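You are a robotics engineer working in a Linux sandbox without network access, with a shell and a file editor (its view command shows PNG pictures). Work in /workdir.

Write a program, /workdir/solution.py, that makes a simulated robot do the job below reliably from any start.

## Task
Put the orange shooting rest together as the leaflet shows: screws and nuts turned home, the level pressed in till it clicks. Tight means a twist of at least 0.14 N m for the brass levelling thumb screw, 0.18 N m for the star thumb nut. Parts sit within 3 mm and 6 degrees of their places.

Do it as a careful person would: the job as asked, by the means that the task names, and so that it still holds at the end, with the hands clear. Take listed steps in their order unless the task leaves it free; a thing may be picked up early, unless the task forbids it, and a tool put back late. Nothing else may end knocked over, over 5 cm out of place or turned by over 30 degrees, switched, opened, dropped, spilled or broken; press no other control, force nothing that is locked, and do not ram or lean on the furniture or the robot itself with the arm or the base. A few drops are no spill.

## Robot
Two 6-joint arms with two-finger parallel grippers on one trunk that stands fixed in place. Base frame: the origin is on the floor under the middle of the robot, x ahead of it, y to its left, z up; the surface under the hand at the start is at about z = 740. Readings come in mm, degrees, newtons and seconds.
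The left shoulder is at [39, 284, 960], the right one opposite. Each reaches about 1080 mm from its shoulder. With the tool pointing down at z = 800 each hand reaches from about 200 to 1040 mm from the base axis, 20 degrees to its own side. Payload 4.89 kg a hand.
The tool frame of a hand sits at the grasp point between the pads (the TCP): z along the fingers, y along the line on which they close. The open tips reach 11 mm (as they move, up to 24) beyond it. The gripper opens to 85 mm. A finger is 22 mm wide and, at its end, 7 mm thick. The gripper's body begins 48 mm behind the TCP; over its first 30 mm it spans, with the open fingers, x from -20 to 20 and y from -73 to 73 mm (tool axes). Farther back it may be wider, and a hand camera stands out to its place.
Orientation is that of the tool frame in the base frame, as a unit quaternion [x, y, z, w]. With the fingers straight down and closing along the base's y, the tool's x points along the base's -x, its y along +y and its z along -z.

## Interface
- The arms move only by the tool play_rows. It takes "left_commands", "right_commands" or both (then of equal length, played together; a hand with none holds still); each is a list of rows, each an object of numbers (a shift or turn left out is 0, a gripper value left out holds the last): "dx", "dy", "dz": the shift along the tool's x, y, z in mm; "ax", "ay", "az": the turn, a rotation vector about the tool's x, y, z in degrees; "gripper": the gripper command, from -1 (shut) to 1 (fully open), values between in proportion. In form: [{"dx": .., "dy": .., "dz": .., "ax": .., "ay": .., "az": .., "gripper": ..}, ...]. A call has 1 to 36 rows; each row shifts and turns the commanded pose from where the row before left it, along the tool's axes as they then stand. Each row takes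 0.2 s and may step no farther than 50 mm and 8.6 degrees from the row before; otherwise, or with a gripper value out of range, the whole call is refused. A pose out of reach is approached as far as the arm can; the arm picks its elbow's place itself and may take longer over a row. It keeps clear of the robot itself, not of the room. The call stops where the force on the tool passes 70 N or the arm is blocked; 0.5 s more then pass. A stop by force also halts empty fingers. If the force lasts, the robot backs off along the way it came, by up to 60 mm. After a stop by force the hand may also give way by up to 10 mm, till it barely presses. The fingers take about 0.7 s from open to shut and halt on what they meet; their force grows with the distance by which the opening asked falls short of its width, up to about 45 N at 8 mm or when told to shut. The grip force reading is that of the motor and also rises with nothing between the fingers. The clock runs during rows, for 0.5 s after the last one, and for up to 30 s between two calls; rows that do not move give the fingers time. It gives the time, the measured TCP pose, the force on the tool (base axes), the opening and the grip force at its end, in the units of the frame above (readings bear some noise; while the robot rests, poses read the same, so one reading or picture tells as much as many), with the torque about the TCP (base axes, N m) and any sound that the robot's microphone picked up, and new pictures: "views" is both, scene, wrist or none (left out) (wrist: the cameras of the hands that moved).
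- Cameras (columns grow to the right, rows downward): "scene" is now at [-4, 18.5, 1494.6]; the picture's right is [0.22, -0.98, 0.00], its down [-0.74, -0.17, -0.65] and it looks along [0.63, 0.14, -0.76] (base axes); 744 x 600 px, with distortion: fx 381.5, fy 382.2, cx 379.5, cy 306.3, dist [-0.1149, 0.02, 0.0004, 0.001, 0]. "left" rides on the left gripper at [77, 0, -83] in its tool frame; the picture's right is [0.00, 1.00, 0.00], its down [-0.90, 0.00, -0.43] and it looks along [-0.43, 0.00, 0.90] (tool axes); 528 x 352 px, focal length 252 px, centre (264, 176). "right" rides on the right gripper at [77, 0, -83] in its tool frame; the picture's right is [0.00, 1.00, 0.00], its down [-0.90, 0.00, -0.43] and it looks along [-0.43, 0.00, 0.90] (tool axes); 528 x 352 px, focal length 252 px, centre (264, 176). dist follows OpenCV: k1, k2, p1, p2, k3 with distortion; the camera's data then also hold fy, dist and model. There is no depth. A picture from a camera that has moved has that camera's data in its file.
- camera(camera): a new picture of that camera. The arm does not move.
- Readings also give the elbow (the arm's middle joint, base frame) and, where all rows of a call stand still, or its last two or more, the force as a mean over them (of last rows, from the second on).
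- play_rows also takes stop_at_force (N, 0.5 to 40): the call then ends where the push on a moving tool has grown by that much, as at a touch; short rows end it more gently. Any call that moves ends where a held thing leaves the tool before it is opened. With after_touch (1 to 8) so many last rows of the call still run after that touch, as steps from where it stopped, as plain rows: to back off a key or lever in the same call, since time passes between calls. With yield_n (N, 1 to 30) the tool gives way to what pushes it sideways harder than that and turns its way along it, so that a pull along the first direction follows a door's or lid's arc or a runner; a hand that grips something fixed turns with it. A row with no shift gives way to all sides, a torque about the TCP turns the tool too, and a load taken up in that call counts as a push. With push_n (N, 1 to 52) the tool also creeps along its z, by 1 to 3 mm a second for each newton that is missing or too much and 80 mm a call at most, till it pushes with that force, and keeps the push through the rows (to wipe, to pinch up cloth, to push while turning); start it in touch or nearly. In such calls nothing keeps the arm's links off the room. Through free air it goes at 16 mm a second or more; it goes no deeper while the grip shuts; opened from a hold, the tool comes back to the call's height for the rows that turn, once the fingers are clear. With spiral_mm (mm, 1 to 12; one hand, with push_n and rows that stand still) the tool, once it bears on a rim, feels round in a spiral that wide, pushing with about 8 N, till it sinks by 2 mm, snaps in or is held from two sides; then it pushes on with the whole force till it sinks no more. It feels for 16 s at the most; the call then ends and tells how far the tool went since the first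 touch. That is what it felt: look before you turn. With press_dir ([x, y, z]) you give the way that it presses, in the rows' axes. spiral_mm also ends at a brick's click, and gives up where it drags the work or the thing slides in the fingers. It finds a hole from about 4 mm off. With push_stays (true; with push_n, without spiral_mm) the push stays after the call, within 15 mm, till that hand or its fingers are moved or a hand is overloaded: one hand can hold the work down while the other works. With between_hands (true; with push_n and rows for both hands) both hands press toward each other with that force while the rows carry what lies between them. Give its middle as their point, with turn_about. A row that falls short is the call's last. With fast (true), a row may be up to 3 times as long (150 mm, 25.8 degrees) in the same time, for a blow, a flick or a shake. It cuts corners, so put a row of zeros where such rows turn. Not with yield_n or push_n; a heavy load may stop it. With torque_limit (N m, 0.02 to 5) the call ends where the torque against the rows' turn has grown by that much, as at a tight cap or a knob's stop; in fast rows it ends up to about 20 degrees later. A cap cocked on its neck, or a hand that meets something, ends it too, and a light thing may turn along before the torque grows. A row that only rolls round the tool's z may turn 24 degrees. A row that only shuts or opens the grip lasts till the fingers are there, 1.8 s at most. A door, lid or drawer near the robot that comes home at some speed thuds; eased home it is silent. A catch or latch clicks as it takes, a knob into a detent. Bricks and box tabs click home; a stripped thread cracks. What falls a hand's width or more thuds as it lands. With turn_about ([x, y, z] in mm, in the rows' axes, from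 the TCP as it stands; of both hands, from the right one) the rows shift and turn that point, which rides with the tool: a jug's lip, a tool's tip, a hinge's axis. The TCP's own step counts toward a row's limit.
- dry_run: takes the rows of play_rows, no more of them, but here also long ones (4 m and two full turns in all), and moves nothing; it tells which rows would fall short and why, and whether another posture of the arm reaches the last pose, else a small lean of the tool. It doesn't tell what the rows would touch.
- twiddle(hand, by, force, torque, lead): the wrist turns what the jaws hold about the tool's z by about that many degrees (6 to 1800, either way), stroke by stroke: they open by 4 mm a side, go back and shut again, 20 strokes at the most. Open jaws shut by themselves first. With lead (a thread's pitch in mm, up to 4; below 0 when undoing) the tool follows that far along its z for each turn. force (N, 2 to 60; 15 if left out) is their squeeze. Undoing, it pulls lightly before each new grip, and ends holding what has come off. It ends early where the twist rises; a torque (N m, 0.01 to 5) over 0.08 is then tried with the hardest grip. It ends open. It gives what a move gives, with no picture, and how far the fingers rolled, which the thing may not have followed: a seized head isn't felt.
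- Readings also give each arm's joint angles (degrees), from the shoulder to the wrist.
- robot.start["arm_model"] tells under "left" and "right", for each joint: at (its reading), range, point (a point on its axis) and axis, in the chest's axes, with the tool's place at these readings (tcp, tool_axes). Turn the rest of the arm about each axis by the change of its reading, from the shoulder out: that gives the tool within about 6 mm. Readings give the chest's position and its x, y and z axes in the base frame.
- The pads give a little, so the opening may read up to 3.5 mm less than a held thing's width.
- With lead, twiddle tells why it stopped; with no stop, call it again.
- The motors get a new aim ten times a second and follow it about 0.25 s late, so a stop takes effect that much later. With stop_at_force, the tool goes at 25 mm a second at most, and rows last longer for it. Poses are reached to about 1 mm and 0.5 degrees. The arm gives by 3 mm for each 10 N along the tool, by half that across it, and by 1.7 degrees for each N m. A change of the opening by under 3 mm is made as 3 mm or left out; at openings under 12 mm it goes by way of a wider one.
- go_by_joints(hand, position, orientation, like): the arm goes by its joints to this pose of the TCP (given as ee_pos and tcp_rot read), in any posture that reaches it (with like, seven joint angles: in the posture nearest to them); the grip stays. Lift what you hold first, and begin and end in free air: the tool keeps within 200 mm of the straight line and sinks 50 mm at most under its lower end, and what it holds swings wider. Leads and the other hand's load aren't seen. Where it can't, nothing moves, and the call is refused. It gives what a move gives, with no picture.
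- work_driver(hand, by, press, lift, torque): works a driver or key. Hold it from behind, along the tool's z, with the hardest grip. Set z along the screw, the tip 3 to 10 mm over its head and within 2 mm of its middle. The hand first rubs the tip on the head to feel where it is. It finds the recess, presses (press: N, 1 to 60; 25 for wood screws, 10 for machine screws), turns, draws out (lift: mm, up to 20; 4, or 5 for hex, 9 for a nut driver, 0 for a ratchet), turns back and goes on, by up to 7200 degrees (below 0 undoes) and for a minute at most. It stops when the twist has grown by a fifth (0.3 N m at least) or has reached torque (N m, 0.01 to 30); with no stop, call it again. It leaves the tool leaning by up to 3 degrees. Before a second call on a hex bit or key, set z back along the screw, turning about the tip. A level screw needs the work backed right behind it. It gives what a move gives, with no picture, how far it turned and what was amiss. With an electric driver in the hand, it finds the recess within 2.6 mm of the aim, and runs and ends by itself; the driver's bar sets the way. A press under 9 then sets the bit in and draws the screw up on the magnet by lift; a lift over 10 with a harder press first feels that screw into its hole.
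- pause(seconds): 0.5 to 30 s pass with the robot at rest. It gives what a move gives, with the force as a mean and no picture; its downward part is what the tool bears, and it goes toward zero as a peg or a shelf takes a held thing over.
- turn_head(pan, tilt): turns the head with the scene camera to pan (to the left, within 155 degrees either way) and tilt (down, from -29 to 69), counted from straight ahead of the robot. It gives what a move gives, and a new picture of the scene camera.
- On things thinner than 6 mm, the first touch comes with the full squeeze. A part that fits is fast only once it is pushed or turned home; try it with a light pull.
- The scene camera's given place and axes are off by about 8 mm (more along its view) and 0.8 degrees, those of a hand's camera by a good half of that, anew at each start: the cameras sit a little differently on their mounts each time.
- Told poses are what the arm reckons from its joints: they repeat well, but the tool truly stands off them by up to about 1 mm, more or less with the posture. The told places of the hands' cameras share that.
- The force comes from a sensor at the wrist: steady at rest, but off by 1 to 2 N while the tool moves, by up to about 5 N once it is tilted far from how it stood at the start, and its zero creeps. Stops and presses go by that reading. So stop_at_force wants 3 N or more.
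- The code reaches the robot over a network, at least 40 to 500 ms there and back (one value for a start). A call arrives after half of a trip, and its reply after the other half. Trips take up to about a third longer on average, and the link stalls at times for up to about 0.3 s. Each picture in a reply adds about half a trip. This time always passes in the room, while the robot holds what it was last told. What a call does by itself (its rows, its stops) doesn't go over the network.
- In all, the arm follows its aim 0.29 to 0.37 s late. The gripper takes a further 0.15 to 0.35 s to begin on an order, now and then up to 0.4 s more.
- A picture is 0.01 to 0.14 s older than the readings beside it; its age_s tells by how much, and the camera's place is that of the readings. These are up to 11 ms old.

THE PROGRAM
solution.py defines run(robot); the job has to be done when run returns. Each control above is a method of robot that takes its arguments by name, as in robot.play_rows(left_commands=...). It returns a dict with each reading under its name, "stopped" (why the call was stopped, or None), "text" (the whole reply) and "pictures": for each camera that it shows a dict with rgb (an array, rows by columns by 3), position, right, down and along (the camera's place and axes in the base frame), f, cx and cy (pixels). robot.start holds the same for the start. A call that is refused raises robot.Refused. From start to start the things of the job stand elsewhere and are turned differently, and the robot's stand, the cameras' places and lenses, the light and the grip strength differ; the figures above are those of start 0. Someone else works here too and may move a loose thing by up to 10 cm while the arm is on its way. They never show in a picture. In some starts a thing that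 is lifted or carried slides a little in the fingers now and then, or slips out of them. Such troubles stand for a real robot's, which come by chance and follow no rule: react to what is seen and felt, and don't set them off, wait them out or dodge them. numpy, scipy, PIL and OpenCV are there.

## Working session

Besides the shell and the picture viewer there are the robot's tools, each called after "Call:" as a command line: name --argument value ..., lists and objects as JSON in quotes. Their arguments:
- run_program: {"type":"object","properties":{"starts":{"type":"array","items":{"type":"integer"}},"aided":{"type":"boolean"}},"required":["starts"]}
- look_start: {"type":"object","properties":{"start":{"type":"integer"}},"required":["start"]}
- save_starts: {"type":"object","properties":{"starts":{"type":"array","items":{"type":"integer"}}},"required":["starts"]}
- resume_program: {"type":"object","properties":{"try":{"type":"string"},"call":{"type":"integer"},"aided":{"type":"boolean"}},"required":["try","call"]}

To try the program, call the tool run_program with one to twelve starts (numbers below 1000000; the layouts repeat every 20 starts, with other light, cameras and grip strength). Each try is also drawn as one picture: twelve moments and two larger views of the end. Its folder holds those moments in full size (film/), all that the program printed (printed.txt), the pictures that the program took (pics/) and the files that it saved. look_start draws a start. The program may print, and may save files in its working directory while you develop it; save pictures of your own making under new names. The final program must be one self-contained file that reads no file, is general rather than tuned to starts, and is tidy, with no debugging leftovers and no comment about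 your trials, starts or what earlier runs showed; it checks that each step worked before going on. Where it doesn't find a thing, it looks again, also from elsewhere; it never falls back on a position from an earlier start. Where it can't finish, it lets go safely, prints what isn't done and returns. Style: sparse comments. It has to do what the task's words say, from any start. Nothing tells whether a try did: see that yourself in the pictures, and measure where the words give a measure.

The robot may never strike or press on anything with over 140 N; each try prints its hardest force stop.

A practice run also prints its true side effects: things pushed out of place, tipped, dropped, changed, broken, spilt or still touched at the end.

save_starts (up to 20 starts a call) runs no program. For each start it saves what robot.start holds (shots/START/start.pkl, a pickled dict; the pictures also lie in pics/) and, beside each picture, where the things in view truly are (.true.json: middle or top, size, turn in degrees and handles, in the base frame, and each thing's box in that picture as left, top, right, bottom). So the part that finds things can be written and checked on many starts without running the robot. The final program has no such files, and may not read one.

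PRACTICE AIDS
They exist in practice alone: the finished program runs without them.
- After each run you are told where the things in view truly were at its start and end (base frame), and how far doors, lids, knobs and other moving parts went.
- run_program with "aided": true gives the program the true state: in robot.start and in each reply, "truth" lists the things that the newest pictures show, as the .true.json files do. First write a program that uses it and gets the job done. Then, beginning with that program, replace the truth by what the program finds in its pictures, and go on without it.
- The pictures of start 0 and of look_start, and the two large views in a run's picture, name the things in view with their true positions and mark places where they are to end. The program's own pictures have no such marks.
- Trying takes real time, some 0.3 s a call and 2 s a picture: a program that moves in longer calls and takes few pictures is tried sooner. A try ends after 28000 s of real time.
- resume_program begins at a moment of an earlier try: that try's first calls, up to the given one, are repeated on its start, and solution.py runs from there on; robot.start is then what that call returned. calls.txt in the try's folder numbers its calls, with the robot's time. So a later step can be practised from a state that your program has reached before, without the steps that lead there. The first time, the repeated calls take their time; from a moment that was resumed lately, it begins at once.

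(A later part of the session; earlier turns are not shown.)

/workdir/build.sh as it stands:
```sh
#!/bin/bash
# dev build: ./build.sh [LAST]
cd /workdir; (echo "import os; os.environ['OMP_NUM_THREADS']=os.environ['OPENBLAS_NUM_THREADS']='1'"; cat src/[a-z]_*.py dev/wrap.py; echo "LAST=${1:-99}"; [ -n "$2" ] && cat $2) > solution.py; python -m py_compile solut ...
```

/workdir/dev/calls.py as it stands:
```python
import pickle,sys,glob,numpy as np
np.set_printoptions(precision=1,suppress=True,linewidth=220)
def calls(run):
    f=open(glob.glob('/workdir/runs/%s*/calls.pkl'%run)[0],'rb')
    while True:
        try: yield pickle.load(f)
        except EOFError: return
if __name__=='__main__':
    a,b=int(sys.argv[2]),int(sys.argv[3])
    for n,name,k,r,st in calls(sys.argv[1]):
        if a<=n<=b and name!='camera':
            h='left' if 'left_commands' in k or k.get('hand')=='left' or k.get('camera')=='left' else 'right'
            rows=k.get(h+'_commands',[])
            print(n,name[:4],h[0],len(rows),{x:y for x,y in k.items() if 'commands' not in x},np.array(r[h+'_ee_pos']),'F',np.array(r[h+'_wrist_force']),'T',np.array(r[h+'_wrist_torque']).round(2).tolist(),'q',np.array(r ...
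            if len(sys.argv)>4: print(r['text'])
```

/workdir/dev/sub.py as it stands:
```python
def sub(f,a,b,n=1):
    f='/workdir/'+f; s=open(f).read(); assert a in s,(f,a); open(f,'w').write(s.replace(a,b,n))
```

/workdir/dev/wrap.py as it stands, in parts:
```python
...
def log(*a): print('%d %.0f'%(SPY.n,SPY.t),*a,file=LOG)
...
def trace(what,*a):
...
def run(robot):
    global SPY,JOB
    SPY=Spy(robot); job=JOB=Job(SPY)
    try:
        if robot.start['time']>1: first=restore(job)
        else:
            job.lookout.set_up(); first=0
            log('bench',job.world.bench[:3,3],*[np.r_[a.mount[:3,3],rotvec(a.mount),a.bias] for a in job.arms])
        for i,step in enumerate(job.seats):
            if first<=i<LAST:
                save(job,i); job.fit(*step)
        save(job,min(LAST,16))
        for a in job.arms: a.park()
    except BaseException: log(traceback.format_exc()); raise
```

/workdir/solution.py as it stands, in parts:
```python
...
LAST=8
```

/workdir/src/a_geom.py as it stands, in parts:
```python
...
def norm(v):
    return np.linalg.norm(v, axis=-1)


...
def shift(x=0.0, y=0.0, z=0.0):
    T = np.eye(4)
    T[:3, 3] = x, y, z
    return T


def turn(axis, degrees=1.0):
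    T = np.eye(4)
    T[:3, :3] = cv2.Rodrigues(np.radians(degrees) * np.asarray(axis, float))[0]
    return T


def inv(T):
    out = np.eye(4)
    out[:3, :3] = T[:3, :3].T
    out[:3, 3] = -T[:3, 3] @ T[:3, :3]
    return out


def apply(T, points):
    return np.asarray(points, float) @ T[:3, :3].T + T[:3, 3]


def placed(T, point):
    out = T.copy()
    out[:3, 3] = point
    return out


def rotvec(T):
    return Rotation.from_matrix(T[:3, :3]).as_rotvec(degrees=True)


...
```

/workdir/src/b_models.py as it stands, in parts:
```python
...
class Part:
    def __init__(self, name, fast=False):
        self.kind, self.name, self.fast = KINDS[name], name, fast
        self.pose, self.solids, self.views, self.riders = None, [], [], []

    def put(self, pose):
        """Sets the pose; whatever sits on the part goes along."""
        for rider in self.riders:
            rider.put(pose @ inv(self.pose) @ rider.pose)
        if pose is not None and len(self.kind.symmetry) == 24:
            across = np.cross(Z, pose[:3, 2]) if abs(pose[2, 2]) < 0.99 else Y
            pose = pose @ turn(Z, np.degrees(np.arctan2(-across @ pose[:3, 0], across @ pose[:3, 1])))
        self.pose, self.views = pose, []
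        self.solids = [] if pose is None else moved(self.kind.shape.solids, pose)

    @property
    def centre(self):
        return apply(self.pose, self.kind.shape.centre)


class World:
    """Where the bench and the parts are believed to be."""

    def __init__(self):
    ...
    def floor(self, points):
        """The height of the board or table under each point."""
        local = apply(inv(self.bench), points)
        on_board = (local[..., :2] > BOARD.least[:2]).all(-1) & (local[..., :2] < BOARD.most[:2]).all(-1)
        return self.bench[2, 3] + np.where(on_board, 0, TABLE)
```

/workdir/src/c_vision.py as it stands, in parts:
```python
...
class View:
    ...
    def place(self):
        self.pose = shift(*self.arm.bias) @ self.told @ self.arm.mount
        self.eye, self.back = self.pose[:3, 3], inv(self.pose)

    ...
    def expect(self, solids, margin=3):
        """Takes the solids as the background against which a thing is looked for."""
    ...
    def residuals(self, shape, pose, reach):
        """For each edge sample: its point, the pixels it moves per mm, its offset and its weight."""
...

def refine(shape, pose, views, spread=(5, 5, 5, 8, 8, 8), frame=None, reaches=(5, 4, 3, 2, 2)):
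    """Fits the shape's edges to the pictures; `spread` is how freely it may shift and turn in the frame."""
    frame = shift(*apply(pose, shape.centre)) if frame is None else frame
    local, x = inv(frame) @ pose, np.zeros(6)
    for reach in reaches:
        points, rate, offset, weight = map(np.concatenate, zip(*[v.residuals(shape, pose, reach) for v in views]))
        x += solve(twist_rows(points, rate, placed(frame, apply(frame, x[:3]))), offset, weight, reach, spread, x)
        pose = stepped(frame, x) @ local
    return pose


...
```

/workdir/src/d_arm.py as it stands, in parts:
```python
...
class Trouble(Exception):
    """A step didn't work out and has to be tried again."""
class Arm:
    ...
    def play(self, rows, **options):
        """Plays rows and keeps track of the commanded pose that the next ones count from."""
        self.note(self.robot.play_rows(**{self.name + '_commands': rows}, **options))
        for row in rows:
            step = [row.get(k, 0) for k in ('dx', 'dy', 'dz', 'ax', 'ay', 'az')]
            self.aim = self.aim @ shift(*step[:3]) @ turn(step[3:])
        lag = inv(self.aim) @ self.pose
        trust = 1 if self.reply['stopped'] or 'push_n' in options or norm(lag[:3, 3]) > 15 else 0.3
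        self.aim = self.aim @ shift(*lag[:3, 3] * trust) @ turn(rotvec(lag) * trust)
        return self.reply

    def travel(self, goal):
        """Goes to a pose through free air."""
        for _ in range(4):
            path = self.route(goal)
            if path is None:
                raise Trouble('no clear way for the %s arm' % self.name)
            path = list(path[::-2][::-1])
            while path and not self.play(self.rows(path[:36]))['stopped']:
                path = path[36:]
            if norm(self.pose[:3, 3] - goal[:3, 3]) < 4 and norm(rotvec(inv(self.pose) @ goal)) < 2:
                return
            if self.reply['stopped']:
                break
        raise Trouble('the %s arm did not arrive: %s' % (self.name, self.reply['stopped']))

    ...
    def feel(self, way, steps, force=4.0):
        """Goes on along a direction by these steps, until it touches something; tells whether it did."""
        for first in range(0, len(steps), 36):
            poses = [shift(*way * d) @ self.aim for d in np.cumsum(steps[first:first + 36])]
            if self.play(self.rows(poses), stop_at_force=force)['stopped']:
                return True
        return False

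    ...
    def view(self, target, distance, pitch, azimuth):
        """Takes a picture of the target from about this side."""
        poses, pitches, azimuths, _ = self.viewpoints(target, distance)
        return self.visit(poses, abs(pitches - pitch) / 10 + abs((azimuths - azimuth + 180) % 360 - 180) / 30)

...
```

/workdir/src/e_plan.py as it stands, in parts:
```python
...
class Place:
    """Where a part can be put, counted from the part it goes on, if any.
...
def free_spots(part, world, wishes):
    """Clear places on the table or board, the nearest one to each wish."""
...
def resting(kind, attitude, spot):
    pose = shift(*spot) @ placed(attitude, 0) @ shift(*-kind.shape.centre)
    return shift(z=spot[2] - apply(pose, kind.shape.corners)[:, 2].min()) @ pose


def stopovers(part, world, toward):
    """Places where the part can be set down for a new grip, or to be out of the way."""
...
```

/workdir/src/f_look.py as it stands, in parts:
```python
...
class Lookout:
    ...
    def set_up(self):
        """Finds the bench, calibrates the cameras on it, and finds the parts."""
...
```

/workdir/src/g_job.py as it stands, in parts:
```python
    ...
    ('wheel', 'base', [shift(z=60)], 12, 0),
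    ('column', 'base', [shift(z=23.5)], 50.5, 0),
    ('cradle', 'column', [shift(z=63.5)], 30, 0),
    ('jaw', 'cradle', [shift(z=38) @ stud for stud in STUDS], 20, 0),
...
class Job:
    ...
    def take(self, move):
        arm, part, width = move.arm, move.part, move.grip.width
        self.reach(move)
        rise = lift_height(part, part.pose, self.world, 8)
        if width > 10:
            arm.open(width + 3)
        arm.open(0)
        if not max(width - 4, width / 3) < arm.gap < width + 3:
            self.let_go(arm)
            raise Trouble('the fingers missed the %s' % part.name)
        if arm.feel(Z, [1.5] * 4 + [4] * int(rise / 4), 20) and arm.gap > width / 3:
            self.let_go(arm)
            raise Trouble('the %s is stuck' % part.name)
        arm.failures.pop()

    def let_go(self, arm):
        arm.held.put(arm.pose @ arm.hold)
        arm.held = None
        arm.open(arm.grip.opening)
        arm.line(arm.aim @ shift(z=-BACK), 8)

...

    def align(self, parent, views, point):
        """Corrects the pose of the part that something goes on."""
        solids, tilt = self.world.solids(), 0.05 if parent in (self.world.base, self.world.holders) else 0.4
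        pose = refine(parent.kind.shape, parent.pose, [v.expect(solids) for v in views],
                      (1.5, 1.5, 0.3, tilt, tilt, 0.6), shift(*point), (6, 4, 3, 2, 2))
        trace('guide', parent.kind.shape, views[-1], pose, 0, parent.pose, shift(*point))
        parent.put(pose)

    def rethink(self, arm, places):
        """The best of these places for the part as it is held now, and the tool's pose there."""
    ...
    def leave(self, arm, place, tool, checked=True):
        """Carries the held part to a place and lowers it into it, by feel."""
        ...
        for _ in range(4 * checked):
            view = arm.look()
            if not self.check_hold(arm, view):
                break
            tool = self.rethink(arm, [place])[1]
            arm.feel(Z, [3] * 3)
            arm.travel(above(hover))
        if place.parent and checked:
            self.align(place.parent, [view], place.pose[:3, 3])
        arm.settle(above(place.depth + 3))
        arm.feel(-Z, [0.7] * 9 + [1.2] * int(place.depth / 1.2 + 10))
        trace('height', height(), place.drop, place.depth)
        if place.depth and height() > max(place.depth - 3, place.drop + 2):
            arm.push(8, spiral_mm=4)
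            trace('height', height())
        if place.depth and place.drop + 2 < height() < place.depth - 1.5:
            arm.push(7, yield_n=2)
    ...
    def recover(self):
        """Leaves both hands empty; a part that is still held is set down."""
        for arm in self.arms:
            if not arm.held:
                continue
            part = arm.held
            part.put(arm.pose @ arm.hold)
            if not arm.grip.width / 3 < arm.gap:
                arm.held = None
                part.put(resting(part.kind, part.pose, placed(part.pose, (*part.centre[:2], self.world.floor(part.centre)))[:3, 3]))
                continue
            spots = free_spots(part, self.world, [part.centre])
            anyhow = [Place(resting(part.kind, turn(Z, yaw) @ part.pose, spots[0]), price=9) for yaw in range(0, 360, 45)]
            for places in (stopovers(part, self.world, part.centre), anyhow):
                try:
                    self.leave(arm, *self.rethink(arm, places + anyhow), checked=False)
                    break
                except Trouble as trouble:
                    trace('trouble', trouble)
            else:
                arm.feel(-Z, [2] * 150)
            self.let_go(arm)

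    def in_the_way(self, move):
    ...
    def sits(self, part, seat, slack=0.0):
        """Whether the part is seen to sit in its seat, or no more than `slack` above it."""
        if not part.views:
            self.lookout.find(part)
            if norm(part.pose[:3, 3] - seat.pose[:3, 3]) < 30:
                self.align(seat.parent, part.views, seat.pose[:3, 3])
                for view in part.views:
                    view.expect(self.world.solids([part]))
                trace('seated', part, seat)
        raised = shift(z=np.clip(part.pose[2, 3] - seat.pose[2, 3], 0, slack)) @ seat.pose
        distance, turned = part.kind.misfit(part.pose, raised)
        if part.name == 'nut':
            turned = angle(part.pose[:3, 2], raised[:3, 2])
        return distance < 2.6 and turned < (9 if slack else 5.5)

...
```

```bash
cd /workdir && cut -c1-250 runs/015_start1/log.txt
```

```text
345 1171 restored /workdir/runs/014_start1/ck/0345.pkl 0.5706854249492344
345 1171 === checkpoint step 4 call 345 pics 0 cpu 0
349 1176   study ring kept 939 0.84 [-44.6 215.3  10.1] tilt 1 yaw -0 | anew 942 0.85 [-44.6 215.3  10.1] tilt 1 yaw -17 true d[-0.2  0.   0.1] tilt 0/1 yaw -90
349 1176 MOVE ring left w 54 lean 0 tilt 1>0 from [-44.6 215.3  10.1] tilt 1 yaw 0 to [-3.1  0.4 55.8] tilt 0 yaw -0 
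352 1180 reach ring q 0.85 [-0.3 -0.1 -0.1] true d[-0.4 -0.   0.1] tilt 0/1 yaw -90
359 1192    . play l 1  [579.8 235.3 780.7] F [0.4 0.1 0.3] gap 54.0 
362 1197 still ring q 0.73 [-0.1  0.1  0.3] [ 0.1 -0.3  0. ] true d[ 0.4 -0.1 -0. ] tilt 1/0 yaw -121
362 1197 slid ring q 0.74 [-0.7  0.1  1.2] [ 0.  -1.6  0. ] true d[ 0.8 -0.4 -1. ] tilt 1/2 yaw -121
362 1197 guide [-0.2 -0.3 -0.2] [-0. -0.  0.]
364 1203    . play l 32 {'stop_at_force': 4.0} [620.8  20.1 828.1] F [0.6 0.5 0.7] gap 54.0 STOP22 touch
364 1203 height 1.8 4 16
371 1212   study ring kept 627 0.71 [-3.7 -0.1 56.1] tilt 1 yaw 0 | anew 627 0.72 [-3.7 -0.1 56.1] tilt 1 yaw 75 true d[-0.3 -0.4  0.2] tilt 0/1 yaw -121
371 1212 guide [-0.3  0.1  0.1] [-0.  -0.1  0.1]
371 1212 SEATED ring [-3.7 -0.1 56.1] tilt 1 yaw 0 misfit 0.5 0.6 [-0.1 -0.3  0.4] true d[-0.3 -0.4  0.2] tilt 0/1 yaw -121
371 1212 === checkpoint step 5 call 371 pics 6 cpu 2
375 1218   study wheel kept 980 0.66 [-35.  345.1   8.3] tilt 1 yaw -0 | anew 979 0.66 [-35.  345.1   8.3] tilt 1 yaw -0 true d[-0.6 -0.7  0.5] tilt 0/1 yaw -90
375 1218 MOVE wheel left w 52 lean 0 tilt 1>0 from [-35.  345.1   8.3] tilt 1 yaw -0 to [-3.6  0.2 59.7] tilt 0 yaw -0 
378 1223 reach wheel q 0.53 [ 0.4  0.2 -0.3] true d[-0.2 -0.5  0.1] tilt 0/0 yaw -90
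383 1233    . play l 1  [585.5 367.7 783.4] F [-0.1  0.5 -0.3] gap 52.1 
385 1238    . play l 14  [627.4 234.  899.5] F [ 0.1  0.6 -0.2] gap 0.0 heard: thud | STOP7 the held thing left the tool
385 1238 TROUBLE the left arm did not arrive: stopped in row 7 (left hand): the held thing left the tool; the commanded pose is now the measured one
390 1244   study wheel kept -621 -0.44 [  5.8 210.5   4.6] tilt 0 yaw 0 | anew -398 -0.34 [ 19.6 198.5  -5. ] tilt 5 yaw -29 true d[ 14.3 -72.4   4.6] tilt 0/0 yaw -90
400 1257   study wheel kept 803 0.59 [ -8.7 283.    0. ] tilt 0 yaw 0 | anew 803 0.59 [ -8.7 283.    0. ] tilt 0 yaw 0 true d[-0.2  0.2  0.1] tilt 0/0 yaw -90
400 1257 MOVE wheel left w 52 lean 0 tilt 0>0 from [ -8.7 283.    0. ] tilt 0 yaw 0 to [-3.6  0.2 59.7] tilt 0 yaw -0 
403 1262 reach wheel q 0.63 [-0.5 -0.1 -0.1] true d[-0.6  0.1  0. ] tilt 0/1 yaw -90
408 1272    . play l 1  [620.4 305.2 775.5] F [-0.2  0.4  0.3] gap 52.1 
411 1278 still wheel q 0.69 [ 0.  -0.3 -0.1] [0.2 0.5 0.1] true d[-1.  -0.1  0.7] tilt 0/1 yaw -90
411 1278 slid wheel q 0.68 [ 0.  -0.3 -0.1] [0.2 0.6 0.1] true d[-1.  -0.1  0.7] tilt 0/1 yaw -90
411 1278 guide [ 0.1 -0.2 -0.3] [0. 0. 0.]
415 1285    . play l 29 {'stop_at_force': 4.0} [625.8  22.1 835.5] F [-0.2  0.3  0.7] gap 52.1 STOP19 touch
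415 1285 height 0.6 0 12
422 1294   study wheel kept 1047 0.68 [-3.1 -0.1 60.1] tilt 0 yaw -0 | anew 1060 0.69 [-3.  -0.1 60.1] tilt 0 yaw 120 true d[-0.8  0.1  0.2] tilt 0/0 yaw -90
422 1294 guide [0.6 0.  0.7] [ 0.   0.  -0.1]
422 1294 SEATED wheel [-3.1 -0.1 60.1] tilt 0 yaw -0 misfit 0.3 0.4 [-0.2 -0.1 -0.1] true d[-0.8  0.1  0.2] tilt 0/0 yaw -90
422 1294 === checkpoint step 6 call 422 pics 20 cpu 7
426 1300   study column kept 892 0.80 [ 74.8 221.    4.6] tilt 0 yaw -1 | anew 895 0.81 [ 74.9 221.    4.6] tilt 0 yaw -1 true d[-0.7  0.5  0.5] tilt 0/0 yaw -90
426 1300 MOVE column left w 18 lean 0 tilt 0>0 from [ 74.8 221.    4.6] tilt 0 yaw -1 to [-2.9  0.1 23.6] tilt 0 yaw -0 
429 1305 reach column q 0.81 [-0.  -0.6 -0.2] true d[-0.7  0.2  0.2] tilt 0/0 yaw -90
438 1319    . play l 1  [699.5 240.6 852.6] F [ 0.   1.2 -0.1] gap 17.9 
439 1321    . play l 19 {'stop_at_force': 20} [699.2 240.1 880.9] F [ 0.4  0.4 -0.7] gap 0.0 STOP10 the held thing left the tool
441 1324 still column q -0.50 [ 0.1 -0.1  0.1] [-0.1  0.   0. ] true d[ -78.9 -220.2   79.9] tilt 0/0 yaw -91
441 1324 slid column q -0.94 [-12.   -0.1  -8.5] [  0.3 -14.3   0.3] true d[ -58.6 -220.6   89.5] tilt 0/14 yaw -91
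441 1324 TROUBLE the column sits badly in the fingers
446 1330   study column kept -15 -0.07 [-5.3  0.  -0.5] tilt 0 yaw -1 | anew 6 0.02 [-7.5 -6.  -1.3] tilt 2 yaw -29 
456 1344   study column kept 823 0.75 [ 75.  220.5   4.5] tilt 0 yaw -90 | anew 823 0.75 [ 75.  220.4   4.5] tilt 0 yaw 0 true d[-0.6  0.1  0.4] tilt 0/0 yaw -91
456 1344 MOVE column left w 18 lean 0 tilt 0>0 from [ 75.  220.5   4.5] tilt 0 yaw -90 to [-2.9  0.1 23.6] tilt 0 yaw -0 
459 1349 reach column q 0.81 [-0.2 -0.2 -0.3] true d[-0.6  0.   0.1] tilt 0/0 yaw -91
464 1359    . play l 1  [699.8 240.5 852. ] F [-0.1  1.3  0.2] gap 17.9 
467 1367 still column q 0.49 [-0.5  0.1  0. ] [-0.2 -0.   0. ] true d[ 0.1 -0.1  0.2] tilt 0/0 yaw 180
467 1367 slid column q 0.52 [-0.9  0.1  0.5] [-0.2  0.2  0.3] true d[ 0.1 -0.4 -0.3] tilt 0/0 yaw 180
467 1367 guide [-0.8 -0.2 -0. ] [-0.  -0.   0.1]
471 1373    . play l 36 {'stop_at_force': 4.0} [621.   19.7 919.4] F [ 0.4  0.3 -2.8] gap 17.9 STOP11 touch
471 1373 height 48.2 0 50.5
472 1382    . play l 2 {'push_n': 8, 'press_dir': [0.01, -0.0, 1.0], 'spiral_mm': 4} [622.4  19.9 872.2] F [-0.9 -0.3 -2.1] gap 17.9 the left tool went since the first touch: [1.2, 0.0, 0.2] | STOP2 it sank and bears again, or is held from two sides
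472 1382 height 1.0
479 1391   study column kept 630 0.76 [-2.7  0.2 24.4] tilt 0 yaw 179 | anew 628 0.76 [-2.4  0.2 24.4] tilt 0 yaw -1 true d[-0.4  0.   0.3] tilt 0/0 yaw 180
479 1391 guide [ 0.2  0.1 -0.1] [-0. -0.  0.]
479 1391 SEATED column [-2.7  0.2 24.4] tilt 0 yaw 179 misfit 1.1 0.8 [0.8 0.2 0.9] true d[-0.4  0.   0.3] tilt 0/0 yaw 180
479 1391 === checkpoint step 7 call 479 pics 35 cpu 11
485 1405   study cradle kept 2353 0.58 [  94.1 -320.9    1.5] tilt 4 yaw -154 | anew 2352 0.58 [  94.1 -320.9    1.5] tilt 4 yaw -154 true d[-0.3  0.2  0.6] tilt 4/4 yaw 116
485 1405 MOVE cradle right w 57 lean 0 tilt 4>0 from [  94.1 -320.9    1.5] tilt 4 yaw -154 to [-2.8  0.3 87.9] tilt 0 yaw -1 
488 1412 reach cradle q 0.67 [-0.7  0.6  1.1] true d[-0.8  0.4  1.7] tilt 4/4 yaw 116
495 1425    . play r 1  [ 729.6 -324.5  800.6] F [ 1.9 -1.1 -1.5] gap 58.1 
498 1433 still cradle q 0.64 [0.7 0.5 0.1] [-0.8  0.3  0.3] true d[-0.6 -0.9  1.1] tilt 1/1 yaw -92
498 1433 slid cradle q 0.64 [0.8 0.5 0.1] [-0.7  0.2  0.3] true d[-0.7 -1.   1.1] tilt 1/1 yaw -92
498 1433 guide [0. 0. 0.] [0. 0. 0.]
502 1438    . play r 36 {'stop_at_force': 4.0} [621.8  43.3 917.1] F [ 0.9 -1.  -4.4] gap 58.1 STOP8 touch
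502 1438 height 29.4 0 30
503 1446    . play r 2 {'push_n': 8, 'press_dir': [-0.01, 0.02, 1.0], 'spiral_mm': 4} [621.2  41.1 889.6] F [ 1.4 -0.8 -3.7] gap 58.1 the right tool went since the first touch: [-1.1, -2.6, 0.8] | STOP2 it sank and bears again, or is held from two si
503 1446 height 1.4
510 1455   study cradle kept 1238 0.37 [-3.  -0.7 87.5] tilt 1 yaw -1 | anew 1243 0.38 [-2.5 -0.6 87.1] tilt 1 yaw -1 true d[ 0.5 -0.5 -0.2] tilt 0/1 yaw -91
512 1459   study cradle kept 2251 0.43 [-3.5 -0.7 87.6] tilt 0 yaw -1 | anew 2251 0.43 [-3.4 -0.7 87.6] tilt 0 yaw -1 true d[ 0.1 -0.5 -0.1] tilt 0/0 yaw -91
512 1459 guide [-3.5 -0.  -0. ] [-0.   0.1  0. ]
512 1459 SEATED cradle [-3.5 -0.7 87.6] tilt 0 yaw -1 misfit 2.9 0.3 [ 2.8 -0.9 -0.2] true d[ 0.1 -0.5 -0.1] tilt 0/0 yaw -91
512 1459 MOVE cradle right w 57 lean 0 tilt 0>0 from [-3.5 -0.7 87.6] tilt 0 yaw -1 to [-6.3  0.3 87.8] tilt 0 yaw -1 
515 1468 reach cradle q 0.61 [-0.8 -0.6  1.9] true d[-0.1 -0.9  1.2] tilt 0/1 yaw -91
524 1482    . play r 1  [621.2  41.6 888. ] F [ 1.  -0.9  1.2] gap 58.1 
527 1487 still cradle q 0.72 [0.3 0.3 0. ] [-0.  -0.2 -0.1] true d[-0.8 -0.5  0.8] tilt 1/0 yaw -91
527 1487 slid cradle q 0.72 [ 0.3  0.3 -0. ] [-0.  -0.2 -0.1] true d[-0.8 -0.5  0.8] tilt 1/0 yaw -91
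527 1487 guide [-0. -0.  0.] [0. 0. 0.]
529 1491    . play r 36 {'stop_at_force': 4.0} [618.8  43.1 918.2] F [ 0.9 -0.9 -3.3] gap 58.1 STOP9 touch
529 1491 height 30.3 0 30
530 1498    . play r 2 {'push_n': 8, 'press_dir': [-0.0, -0.0, 1.0], 'spiral_mm': 4} [621.4  42.6 888.1] F [ 1.2 -1.  -2.9] gap 58.1 the right tool went since the first touch: [2.6, -0.6, -30.1] | STOP2 it sank and bears again, or is held from two si
530 1498 height 0.3
537 1506   study cradle kept 1214 0.36 [-3.   0.2 87.8] tilt 1 yaw -1 | anew 1210 0.36 [-2.8  0.3 87.6] tilt 1 yaw -1 true d[-0.5 -0.4  0.1] tilt 0/1 yaw -91
539 1511   study cradle kept 2259 0.42 [-3.4  0.2 87.9] tilt 0 yaw -1 | anew 2257 0.42 [-3.4  0.2 87.9] tilt 0 yaw -1 true d[-0.8 -0.4  0.1] tilt 0/0 yaw -91
539 1511 guide [0.2 0.1 0.1] [-0.  0.  0.]
539 1511 SEATED cradle [-3.4  0.2 87.9] tilt 0 yaw -1 misfit 2.5 0.6 [ 2.6 -0.1 -0. ] true d[-0.8 -0.4  0.1] tilt 0/0 yaw -91
539 1511 === checkpoint step 8 call 539 pics 47 cpu 24
```

```bash
cd /workdir && cat > dev/moved.py <<'E'
import sys,numpy as np
from calls import calls
last={}
for n,name,k,r,st in calls(sys.argv[1]):
    ts=r.get('truth') or []
    for t in ts:
        if not any(w in t['name'] for w in sys.argv[2:]): continue
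        key=t['name']; c=np.array(t['centre']); L=last.setdefault(key,[])
        if not any(np.linalg.norm(c-p)<2.5 for p in L): L.append(c); print(n,key,c,t['tilt'],t['yaw'],r.get('time'))
E
cd dev; python moved.py 015 bag jaw; python moved.py 014 bag jaw;  python moved.py 013 bag jaw; python calls.py 015 480 497 | cut -c1-150
```

```text
346 black bag cradle [ 695. -314.  782.] 4 116.0 1173.2
346 steel side jaw [414.  -1. 754.] 0 139.0 1173.2
346 steel side jaw [ 454. -259.  766.] 0 15.0 1173.2
346 leather sand bag [ 543. -180.  780.] 0 180.0 1173.2
496 black bag cradle [ 694. -315.  796.] 4 116.0 1426.9
497 black bag cradle [648.  20. 906.] 1 -92.0 1432.8
499 black bag cradle [649.  20. 900.] 1 -91.0 1434.1
503 black bag cradle [648.  18. 870.] 1 -92.0 1446.2
525 black bag cradle [647.  19. 914.] 0 -91.0 1486.0
526 black bag cradle [645.  20. 908.] 1 -91.0 1487.0
528 black bag cradle [646.  20. 901.] 1 -91.0 1488.3
316 black bag cradle [ 695. -314.  782.] 4 116.0 1123.8
316 steel side jaw [414.  -1. 754.] 0 139.0 1123.8
316 steel side jaw [ 454. -259.  766.] 0 15.0 1123.8
316 leather sand bag [ 543. -180.  780.] 0 180.0 1123.8
52 black bag cradle [ 694. -314.  782.] 4 116.0 104.2
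52 steel side jaw [413.  -3. 760.] 14 139.0 104.2
52 steel side jaw [ 454. -259.  766.] 0 15.0 104.2
52 leather sand bag [ 656. -144.  780.] 0 179.0 104.2
205 leather sand bag [ 657. -145.  798.] 0 179.0 567.4
206 leather sand bag [ 545. -181.  788.] 1 -180.0 569.0
208 leather sand bag [ 543. -180.  782.] 0 180.0 570.2
224 steel side jaw [414.  -1. 754.] 0 139.0 702.6
480 play l 23 {} [ 414.4  692.9 1070.1] F [0.5 0.6 0.2] T [-0.08, 0.08, -0.01] q [-55.1  -8.1   0.  108.2 100.2  89.9 -30.1] 85.1 
481 play r 16 {} [ 708.7 -315.2  915. ] F [ 2.  -1.  -1.7] T [0.17, 0.28, 0.02] q [ -4.1  26.1   0.   92.8 121.1  86.1 -64.1] 42.9 
482 play r 1 {} [ 708.6 -315.6  914.9] F [ 2.  -1.6 -0.8] T [0.23, 0.3, 0.02] q [ -4.1  26.1   0.   92.8 121.1  86.  -64.1] 84.7 
484 play r 9 {} [ 643.5 -304.3  893.2] F [ 0.8 -0.4 -0.3] T [0.03, 0.06, 0.02] q [ -2.5  18.5   0.  125.3 175.4  88.5  -2.3] 84.7 
486 play r 1 {} [ 643.7 -304.1  893.1] F [ 0.8 -0.4 -0.3] T [0.03, 0.06, 0.03] q [ -2.5  18.5   0.  125.3 175.2  88.5  -2.3] 69.9 
487 play r 10 {} [ 731.5 -327.5  845.9] F [ 1.8 -1.  -1.3] T [0.13, 0.28, -0.01] q [ -4.5  35.    0.   88.7 121.8  87.4  59.4] 69.9 
489 play r 1 {} [ 730.9 -327.4  840.8] F [ 1.  -1.2 -1.2] T [0.19, 0.16, -0.01] q [ -4.7  35.3   0.   89.  122.4  86.9  59.1] 69.9 
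490 play r 1 {} [ 731.  -327.5  840.9] F [ 0.9 -1.6 -1.3] T [0.24, 0.15, -0.02] q [ -4.7  35.3   0.   89.  122.4  86.9  59.1] 69.9 
491 play r 1 {} [ 731.  -327.2  840. ] F [ 1.3 -1.3 -0.5] T [0.21, 0.2, -0.01] q [ -4.6  35.6   0.   88.6 121.7  86.9  59.2] 69.9 
492 play r 21 {'stop_at_force': 4.0} [ 729.5 -324.4  800.3] F [ 1.9 -0.7 -1.7] T [0.12, 0.31, 0.0] q [ -4.4  38.6   0.   90.3 126.5  86.9  59.4] 69.9 
493 play r 1 {} [ 729.5 -324.4  800.4] F [ 2.2 -0.9 -2.1] T [0.16, 0.34, 0.0] q [ -4.4  38.6   0.   90.3 126.5  86.9  59.4] 69.9 
494 play r 1 {} [ 729.5 -324.5  800.4] F [ 1.7 -1.3 -1.9] T [0.2, 0.25, 0.0] q [ -4.4  38.6   0.   90.3 126.5  86.9  59.4] 60.0 
495 play r 1 {} [ 729.6 -324.5  800.6] F [ 1.9 -1.1 -1.5] T [0.19, 0.3, 0.0] q [ -4.4  38.6   0.   90.3 126.5  86.9  59.4] 58.1 
496 play r 6 {'stop_at_force': 20} [ 729.4 -324.6  814.4] F [ 1.4 -0.8 -4.1] T [0.05, 0.17, -0.02] q [ -4.4  37.4   0.   89.9 125.   87.   59.4] 58.1 
497 play r 25 {} [620.9  43.5 926.4] F [ 1.4 -0.1 -3.2] T [0.08, 0.23, -0.03] q [ 29.   35.6   0.   74.8 110.5  90.1 -59.6] 58.1 
```

View /workdir/runs/015_start1/film.png

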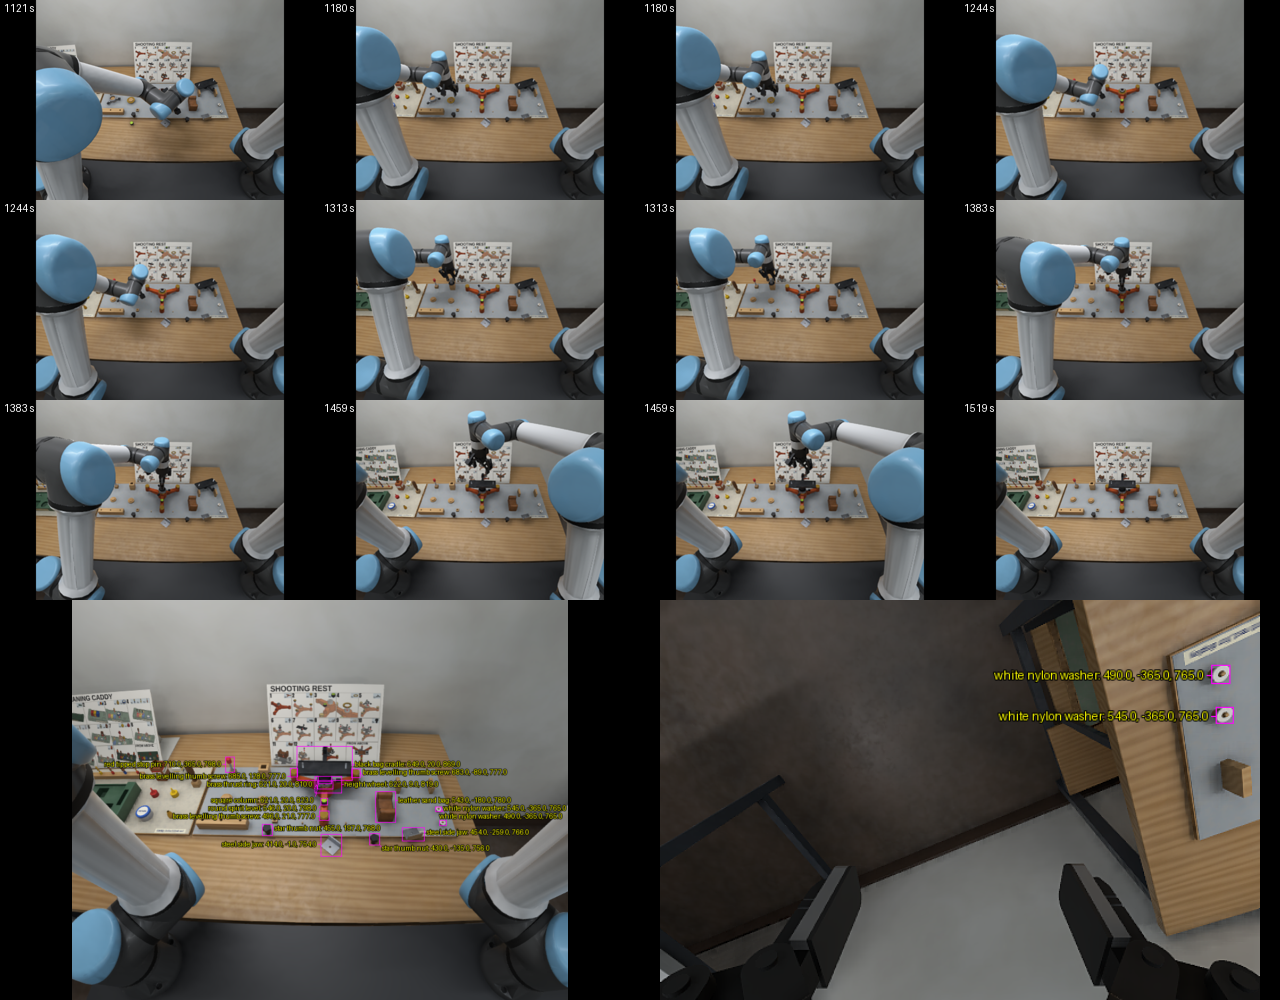

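```bash
cd /workdir/dev && python - <<'E'
from sub import sub
sub('src/c_vision.py','''def refine(shape, pose, views, spread=(5, 5, 5, 8, 8, 8), frame=None, reaches=(5, 4, 3, 2, 2)):
    """Fits the shape's edges to the pictures; `spread` is how freely it may shift and turn in the frame."""
    frame = shift(*apply(pose, shape.centre)) if frame is None else frame
    local, x = inv(frame) @ pose, np.zeros(6)
    for reach in reaches:
        points, rate, offset, weight = map(np.concatenate, zip(*[v.residuals(shape, pose, reach) for v in views]))
''','''def refine(shape, pose, views, spread=(5, 5, 5, 8, 8, 8), frame=None, reaches=(5, 4, 3, 2, 2), riders=()):
    """Fits the shape's edges to the pictures; `spread` is how freely it may shift and turn in the frame."""
    frame = shift(*apply(pose, shape.centre)) if frame is None else frame
    local, x = inv(frame) @ pose, np.zeros(6)
    bodies = [(shape, np.eye(4))] + [(part.kind.shape, inv(pose) @ part.pose) for part in riders]
    for reach in reaches:
        samples = [view.residuals(body, pose @ T, reach) for view in views for body, T in bodies]
        points, rate, offset, weight = map(np.concatenate, zip(*samples))
''')
sub('src/b_models.py','''    @property
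    def centre(self):
        return apply(self.pose, self.kind.shape.centre)
''','''    @property
    def centre(self):
        return apply(self.pose, self.kind.shape.centre)

    @property
    def load(self):
        return [part for rider in self.riders for part in (rider, *rider.load)]
''')
sub('src/g_job.py','''    def align(self, parent, views, point):
        """Corrects the pose of the part that something goes on."""
        solids, tilt = self.world.solids(), 0.05 if parent in (self.world.base, self.world.holders) else 0.4
        pose = refine(parent.kind.shape, parent.pose, [v.expect(solids) for v in views],
                      (1.5, 1.5, 0.3, tilt, tilt, 0.6), shift(*point), (6, 4, 3, 2, 2))
        trace('guide', parent.kind.shape, views[-1], pose, 0, parent.pose, shift(*point))
        parent.put(pose)
''','''    def align(self, place, views):
        """Corrects the pose of what a place belongs to."""
        world, frame = self.world, shift(*place.pose[:3, 3])
        views = [view.expect(world.solids()) for view in views]
        for part in [world.holders if place.parent is world.holders else world.base, place.parent][:1 + (place.parent.name == 'cradle')]:
            tilt = 0.4 if part.name == 'cradle' else 0.05
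            pose = refine(part.kind.shape, part.pose, views, (1.5, 1.5, 0.3, tilt, tilt, 0.6), frame, (6, 4, 3, 2, 2), part.load)
            trace('guide', part.kind.shape, views[-1], pose, 0, part.pose, frame)
            part.put(pose)
''')
sub('src/g_job.py',"self.align(place.parent, [view], place.pose[:3, 3])","self.align(place, [view])")
sub('src/g_job.py',"self.align(seat.parent, part.views, seat.pose[:3, 3])","self.align(seat, part.views)")
sub('src/g_job.py',"[shift(z=23.5)], 50.5","[shift(z=24)], 48")
sub('src/g_job.py',"[shift(z=63.5)], 30","[shift(z=63.7)], 30")
# slips
sub('src/d_arm.py','''        self.aim = self.aim @ shift(*lag[:3, 3] * trust) @ turn(rotvec(lag) * trust)
        return self.reply
''','''        self.aim = self.aim @ shift(*lag[:3, 3] * trust) @ turn(rotvec(lag) * trust)
        if self.held and self.gap < min(self.grip.width / 2, 2.5):
            part, self.held = self.held, None
            centre = apply(self.pose @ self.hold, part.kind.shape.centre)
            part.put(resting(part.kind, part.pose, (*centre[:2], self.world.floor(centre))))
            raise Trouble('the %s slipped out of the fingers' % part.name)
        return self.reply
''')
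sub('src/g_job.py','''        for arm in self.arms:
            if not arm.held:
                continue
            part = arm.held
            part.put(arm.pose @ arm.hold)
            if not arm.grip.width / 3 < arm.gap:
                arm.held = None
                part.put(resting(part.kind, part.pose, placed(part.pose, (*part.centre[:2], self.world.floor(part.centre)))[:3, 3]))
                continue
            spots = free_spots(part, self.world, [part.centre])
            anyhow = [Place(resting(part.kind, turn(Z, yaw) @ part.pose, spots[0]), price=9) for yaw in range(0, 360, 45)]
            for places in (stopovers(part, self.world, part.centre), anyhow):
                try:
                    self.leave(arm, *self.rethink(arm, places + anyhow), checked=False)
                    break
                except Trouble as trouble:
                    trace('trouble', trouble)
            else:
                arm.feel(-Z, [2] * 150)
            self.let_go(arm)
''','''        for arm, attempt in itertools.product(self.arms, range(3)):
            try:
                if arm.held:
                    part = arm.held
                    part.put(arm.pose @ arm.hold)
                    spot = free_spots(part, self.world, [part.centre])[0]
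                    places = [Place(resting(part.kind, turn(Z, yaw) @ part.pose, spot), price=9) for yaw in range(0, 360, 45)]
                    if attempt == 0:
                        places += stopovers(part, self.world, part.centre)
                    if attempt < 2:
                        self.leave(arm, *self.rethink(arm, places), checked=False)
                    else:
                        arm.feel(-Z, [2] * 150)
                    self.let_go(arm)
            except Trouble as trouble:
                trace('trouble', trouble)
''')
sub('src/g_job.py',"20) and arm.gap > width / 3:","20):")
sub('src/d_arm.py',"path = list(path[::-2][::-1])","path = list(path if self.held else path[::-2][::-1])")
E
cd ..; ./build.sh 12
```

```text
built
```

Call:
resume_program --try "015_start1" --call 539 --aided true

```text
start 1: the program crashed; ended at 1550 s after 1 calls; force stops 1, the hardest at 70 N; side effects: none; picture: runs/016_start1/film.png
truly, at the start (base frame, mm): brass thrust ring middle [580.0, 235.0, 764.0], turned -90.0 degrees; height wheel middle [590.0, 355.0, 767.0], turned -90.0 degrees; square column middle [726.0, 182.0, 799.0], turned -96.0 degrees; black bag cradle middle [694.0, -314.0, 782.0], turned 116.0 degrees; red tipped stop pin middle [710.0, 365.0, 798.0], turned -90.0 degrees; steel side jaw middle [413.0, -3.0, 760.0], turned 139.0 degrees; white nylon washer middle [545.0, -365.0, 765.0], turned -90.0 degrees; steel side jaw middle [454.0, -259.0, 766.0], turned 15.0 degrees; white nylon washer middle [490.0, -365.0, 765.0], turned -90.0 degrees; leather sand bag middle [656.0, -144.0, 780.0], turned 179.0 degrees; brass levelling thumb screw middle [418.0, 317.0, 751.0], turned -90.0 degrees; brass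 levelling thumb screw middle [413.0, 377.0, 751.0], turned -100.0 degrees; brass levelling thumb screw middle [447.0, 155.0, 756.0], turned 106.0 degrees; round spirit level middle [406.0, 206.0, 749.0], turned 158.0 degrees; star thumb nut middle [455.0, 197.0, 768.0], turned -93.0 degrees; star thumb nut middle [430.0, -135.0, 756.0], turned 169.0 degrees
truly, at the end (base frame, mm): brass thrust ring middle [621.0, 20.0, 810.0], turned -121.0 degrees; height wheel middle [624.0, 10.0, 819.0], turned -76.0 degrees; square column middle [700.0, 240.0, 803.0], turned -90.0 degrees; black bag cradle middle [640.0, 9.0, 855.0], turned -92.0 degrees; red tipped stop pin middle [710.0, 365.0, 798.0], turned -90.0 degrees; steel side jaw middle [414.0, -1.0, 754.0], turned 139.0 degrees; white nylon washer middle [545.0, -365.0, 765.0], turned -90.0 degrees; steel side jaw middle [454.0, -259.0, 766.0], turned 15.0 degrees; white nylon washer middle [490.0, -365.0, 765.0], turned -90.0 degrees; leather sand bag middle [543.0, -180.0, 780.0], turned 180.0 degrees; brass levelling thumb screw middle [683.0, -89.0, 777.0], turned 156.0 degrees; brass levelling thumb screw middle [496.0, 21.0, 777.0], turned 146.0 degrees; brass levelling thumb screw middle [685.0, 128.0, 777.0], turned -1.0 degrees; round spirit level middle [546.0, 20.0, 798.0], turned 133.0 degrees; star thumb nut middle [455.0, 197.0, 768.0], turned -93.0 degrees; star thumb nut middle [430.0, -135.0, 756.0], turned 169.0 degrees
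Traceback (most recent call last):
  File "solution.py", line 1862, in run
    save(job,i); job.fit(*step)
                 ~~~~~~~^^^^^^^
  File "solution.py", line 1730, in fit
    if not self.sits(part, seat, 0 if fast else seat.drop + 2):
           ~~~~~~~~~^^^^^^^^^^^^^^^^^^^^^^^^^^^^^^^^^^^^^^^^^^
  File "solution.py", line 1711, in sits
    self.lookout.find(part)
    ~~~~~~~~~~~~~~~~~^^^^^^
  File "solution.py", line 1441, in find
    if last is not None and self.study(part):
                            ~~~~~~~~~~^^^^^^
  File "solution.py", line 1421, in study
    views += self.close_ups(part.centre, distance, count, part, views)
             ~~~~~~~~~~~~~~^^^^^^^^^^^^^^^^^^^^^^^^^^^^^^^^^^^^^^^^^^^
  File "solution.py", line 1412, in close_ups
    while len(views) < count and (view := self.use(arm).view_anew(point, distance, [*earlier, *views], subject)):
                                          ~~~~~~~~^^^^^
  File "solution.py", line 1322, in use
    other.park()
    ~~~~~~~~~~^^
  File "solution.py", line 1113, in park
    self.travel(self.home)
    ~~~~~~~~~~~^^^^^^^^^^^
  File "solution.py", line 1063, in travel
    while path and not self.play(self.rows(path[:36]))['stopped']:
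                       ~~~~~~~~~^^^^^^^^^^^^^^^^^^^^^^
  File "solution.py", line 1042, in play
    self.note(self.robot.play_rows(**{self.name + '_commands': rows}, **options))
              ~~~~~~~~~~~~~~~~~~~~^^^^^^^^^^^^^^^^^^^^^^^^^^^^^^^^^^^^^^^^^^^^^^
  File "solution.py", line 1776, in call
    try: r=f(**k)
           ~^^^^^
Refused: row 1 steps farther than a row can; nothing moved
```

```bash
cd /workdir; cut -c1-230 runs/016_start1/log.txt | head -120
```

```text
539 1550 restored /workdir/runs/015_start1/ck/0539.pkl 257.0671271896998
539 1550 === checkpoint step 8 call 539 pics 0 cpu 1
539 1550 REFUSED play_rows row 1 steps farther than a row can; nothing moved
539 1550 Traceback (most recent call last):
  File "solution.py", line 1862, in run
    save(job,i); job.fit(*step)
                 ~~~~~~~^^^^^^^
  File "solution.py", line 1730, in fit
    if not self.sits(part, seat, 0 if fast else seat.drop + 2):
           ~~~~~~~~~^^^^^^^^^^^^^^^^^^^^^^^^^^^^^^^^^^^^^^^^^^
  File "solution.py", line 1711, in sits
    self.lookout.find(part)
    ~~~~~~~~~~~~~~~~~^^^^^^
  File "solution.py", line 1441, in find
    if last is not None and self.study(part):
                            ~~~~~~~~~~^^^^^^
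  File "solution.py", line 1421, in study
    views += self.close_ups(part.centre, distance, count, part, views)
             ~~~~~~~~~~~~~~^^^^^^^^^^^^^^^^^^^^^^^^^^^^^^^^^^^^^^^^^^^
  File "solution.py", line 1412, in close_ups
    while len(views) < count and (view := self.use(arm).view_anew(point, distance, [*earlier, *views], subject)):
                                          ~~~~~~~~^^^^^
  File "solution.py", line 1322, in use
    other.park()
    ~~~~~~~~~~^^
  File "solution.py", line 1113, in park
    self.travel(self.home)
    ~~~~~~~~~~~^^^^^^^^^^^
  File "solution.py", line 1063, in travel
    while path and not self.play(self.rows(path[:36]))['stopped']:
                       ~~~~~~~~~^^^^^^^^^^^^^^^^^^^^^^
  File "solution.py", line 1042, in play
    self.note(self.robot.play_rows(**{self.name + '_commands': rows}, **options))
              ~~~~~~~~~~~~~~~~~~~~^^^^^^^^^^^^^^^^^^^^^^^^^^^^^^^^^^^^^^^^^^^^^^
  File "solution.py", line 1776, in call
    try: r=f(**k)
           ~^^^^^
    return self._answer()
           ~~~~~~~~~~~~^^
Refused: row 1 steps farther than a row can; nothing moved
```

```bash
cd /workdir && python - <<'E'
import sys; sys.path.insert(0,'dev')
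from sub import sub
sub('dev/wrap.py',"job.lookout.set_up(); first=0","job.lookout.set_up(); first=FIRST")
sub('build.sh','echo "LAST=${1:-99}"; [ -n "$2" ] && cat $2','echo "FIRST=${1:-0}; LAST=${2:-99}"; [ -n "$3" ] && cat $3')
sub('dev/wrap.py',"except BaseException: log(traceback.format_exc()); raise","except Exception: log(traceback.format_exc()[-1500:]); print('FAILED')")
E
./build.sh 4
```

```text
built
```

Call:
run_program --starts '[1,3]' --aided true

```text
start 1: the program ran to its end; ended at 579 s after 311 calls; force stops 0; side effects: none; picture: runs/017_start1/film.png
truly, at the start (base frame, mm): brass thrust ring middle [580.0, 235.0, 764.0], turned -90.0 degrees; height wheel middle [590.0, 355.0, 767.0], turned -90.0 degrees; square column middle [726.0, 182.0, 799.0], turned -96.0 degrees; black bag cradle middle [694.0, -314.0, 782.0], turned 116.0 degrees; red tipped stop pin middle [710.0, 365.0, 798.0], turned -90.0 degrees; steel side jaw middle [413.0, -3.0, 760.0], turned 139.0 degrees; white nylon washer middle [545.0, -365.0, 765.0], turned -90.0 degrees; steel side jaw middle [454.0, -259.0, 766.0], turned 15.0 degrees; white nylon washer middle [490.0, -365.0, 765.0], turned -90.0 degrees; leather sand bag middle [656.0, -144.0, 780.0], turned 179.0 degrees; brass levelling thumb screw middle [418.0, 317.0, 751.0], turned -90.0 degrees; brass levelling thumb screw middle [413.0, 377.0, 751.0], turned -100.0 degrees; brass levelling thumb screw middle [447.0, 155.0, 756.0], turned 106.0 degrees; round spirit level middle [406.0, 206.0, 749.0], turned 158.0 degrees; star thumb nut middle [455.0, 197.0, 768.0], turned -93.0 degrees; star thumb nut middle [430.0, -135.0, 756.0], turned 169.0 degrees
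truly, at the end (base frame, mm): brass thrust ring middle [625.0, 20.0, 810.0], turned -120.0 degrees; height wheel middle [624.0, 9.0, 819.0], turned -90.0 degrees; square column middle [625.0, 20.0, 823.0], turned -91.0 degrees; black bag cradle middle [652.0, 20.0, 869.0], turned -91.0 degrees; red tipped stop pin middle [710.0, 365.0, 798.0], turned -90.0 degrees; steel side jaw middle [627.0, 86.0, 892.0], turned 88.0 degrees; white nylon washer middle [459.0, -358.0, 753.0], turned -133.0 degrees; steel side jaw middle [623.0, -45.0, 892.0], turned -91.0 degrees; white nylon washer middle [490.0, -365.0, 765.0], turned -89.0 degrees; leather sand bag middle [656.0, -144.0, 780.0], turned 179.0 degrees; brass levelling thumb screw middle [418.0, 317.0, 751.0], turned -90.0 degrees; brass levelling thumb screw middle [413.0, 377.0, 751.0], turned -100.0 degrees; brass levelling thumb screw middle [447.0, 155.0, 756.0], turned 106.0 degrees; round spirit level middle [406.0, 206.0, 749.0], turned 158.0 degrees; star thumb nut middle [455.0, 197.0, 768.0], turned -93.0 degrees; star thumb nut middle [430.0, -135.0, 756.0], turned 169.0 degrees
FAILED

start 3: the program ran to its end; ended at 621 s after 315 calls; force stops 0; side effects: none; picture: runs/017_start3/film.png
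truly, at the start (base frame, mm): brass thrust ring middle [630.0, 285.0, 764.0], turned -90.0 degrees; height wheel middle [640.0, 405.0, 767.0], turned -90.0 degrees; square column middle [734.0, 242.0, 799.0], turned -17.0 degrees; black bag cradle middle [782.0, -318.0, 781.0], turned -147.0 degrees; red tipped stop pin middle [760.0, 415.0, 798.0], turned -90.0 degrees; steel side jaw middle [589.0, -251.0, 766.0], turned -121.0 degrees; white nylon washer middle [595.0, -315.0, 765.0], turned -90.0 degrees; steel side jaw middle [470.0, -63.0, 761.0], turned 148.0 degrees; white nylon washer middle [540.0, -315.0, 765.0], turned -90.0 degrees; leather sand bag middle [725.0, -110.0, 780.0], turned 0.0 degrees; brass levelling thumb screw middle [544.0, 281.0, 767.0], turned -65.0 degrees; brass levelling thumb screw middle [436.0, 119.0, 751.0], turned -91.0 degrees; brass levelling thumb screw middle [433.0, 415.0, 751.0], turned -99.0 degrees; round spirit level middle [453.0, 186.0, 749.0], turned -51.0 degrees; star thumb nut middle [442.0, 46.0, 756.0], turned -135.0 degrees; star thumb nut middle [496.0, -161.0, 768.0], turned 130.0 degrees
truly, at the end (base frame, mm): brass thrust ring middle [674.0, 70.0, 810.0], turned -106.0 degrees; height wheel middle [676.0, 59.0, 819.0], turned -90.0 degrees; square column middle [675.0, 70.0, 823.0], turned 0.0 degrees; black bag cradle middle [702.0, 70.0, 869.0], turned -90.0 degrees; red tipped stop pin middle [760.0, 415.0, 798.0], turned -90.0 degrees; steel side jaw middle [675.0, 4.0, 892.0], turned -90.0 degrees; white nylon washer middle [674.0, 137.0, 883.0], turned 1.0 degrees; steel side jaw middle [674.0, 134.0, 892.0], turned 91.0 degrees; white nylon washer middle [679.0, 12.0, 890.0], turned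 163.0 degrees; leather sand bag middle [725.0, -110.0, 780.0], turned 0.0 degrees; brass levelling thumb screw middle [546.0, 281.0, 767.0], turned 24.0 degrees; brass levelling thumb screw middle [436.0, 119.0, 751.0], turned -91.0 degrees; brass levelling thumb screw middle [433.0, 415.0, 751.0], turned -99.0 degrees; round spirit level middle [453.0, 186.0, 749.0], turned -51.0 degrees; star thumb nut middle [442.0, 46.0, 756.0], turned -135.0 degrees; star thumb nut middle [496.0, -161.0, 768.0], turned 130.0 degrees
FAILED
```

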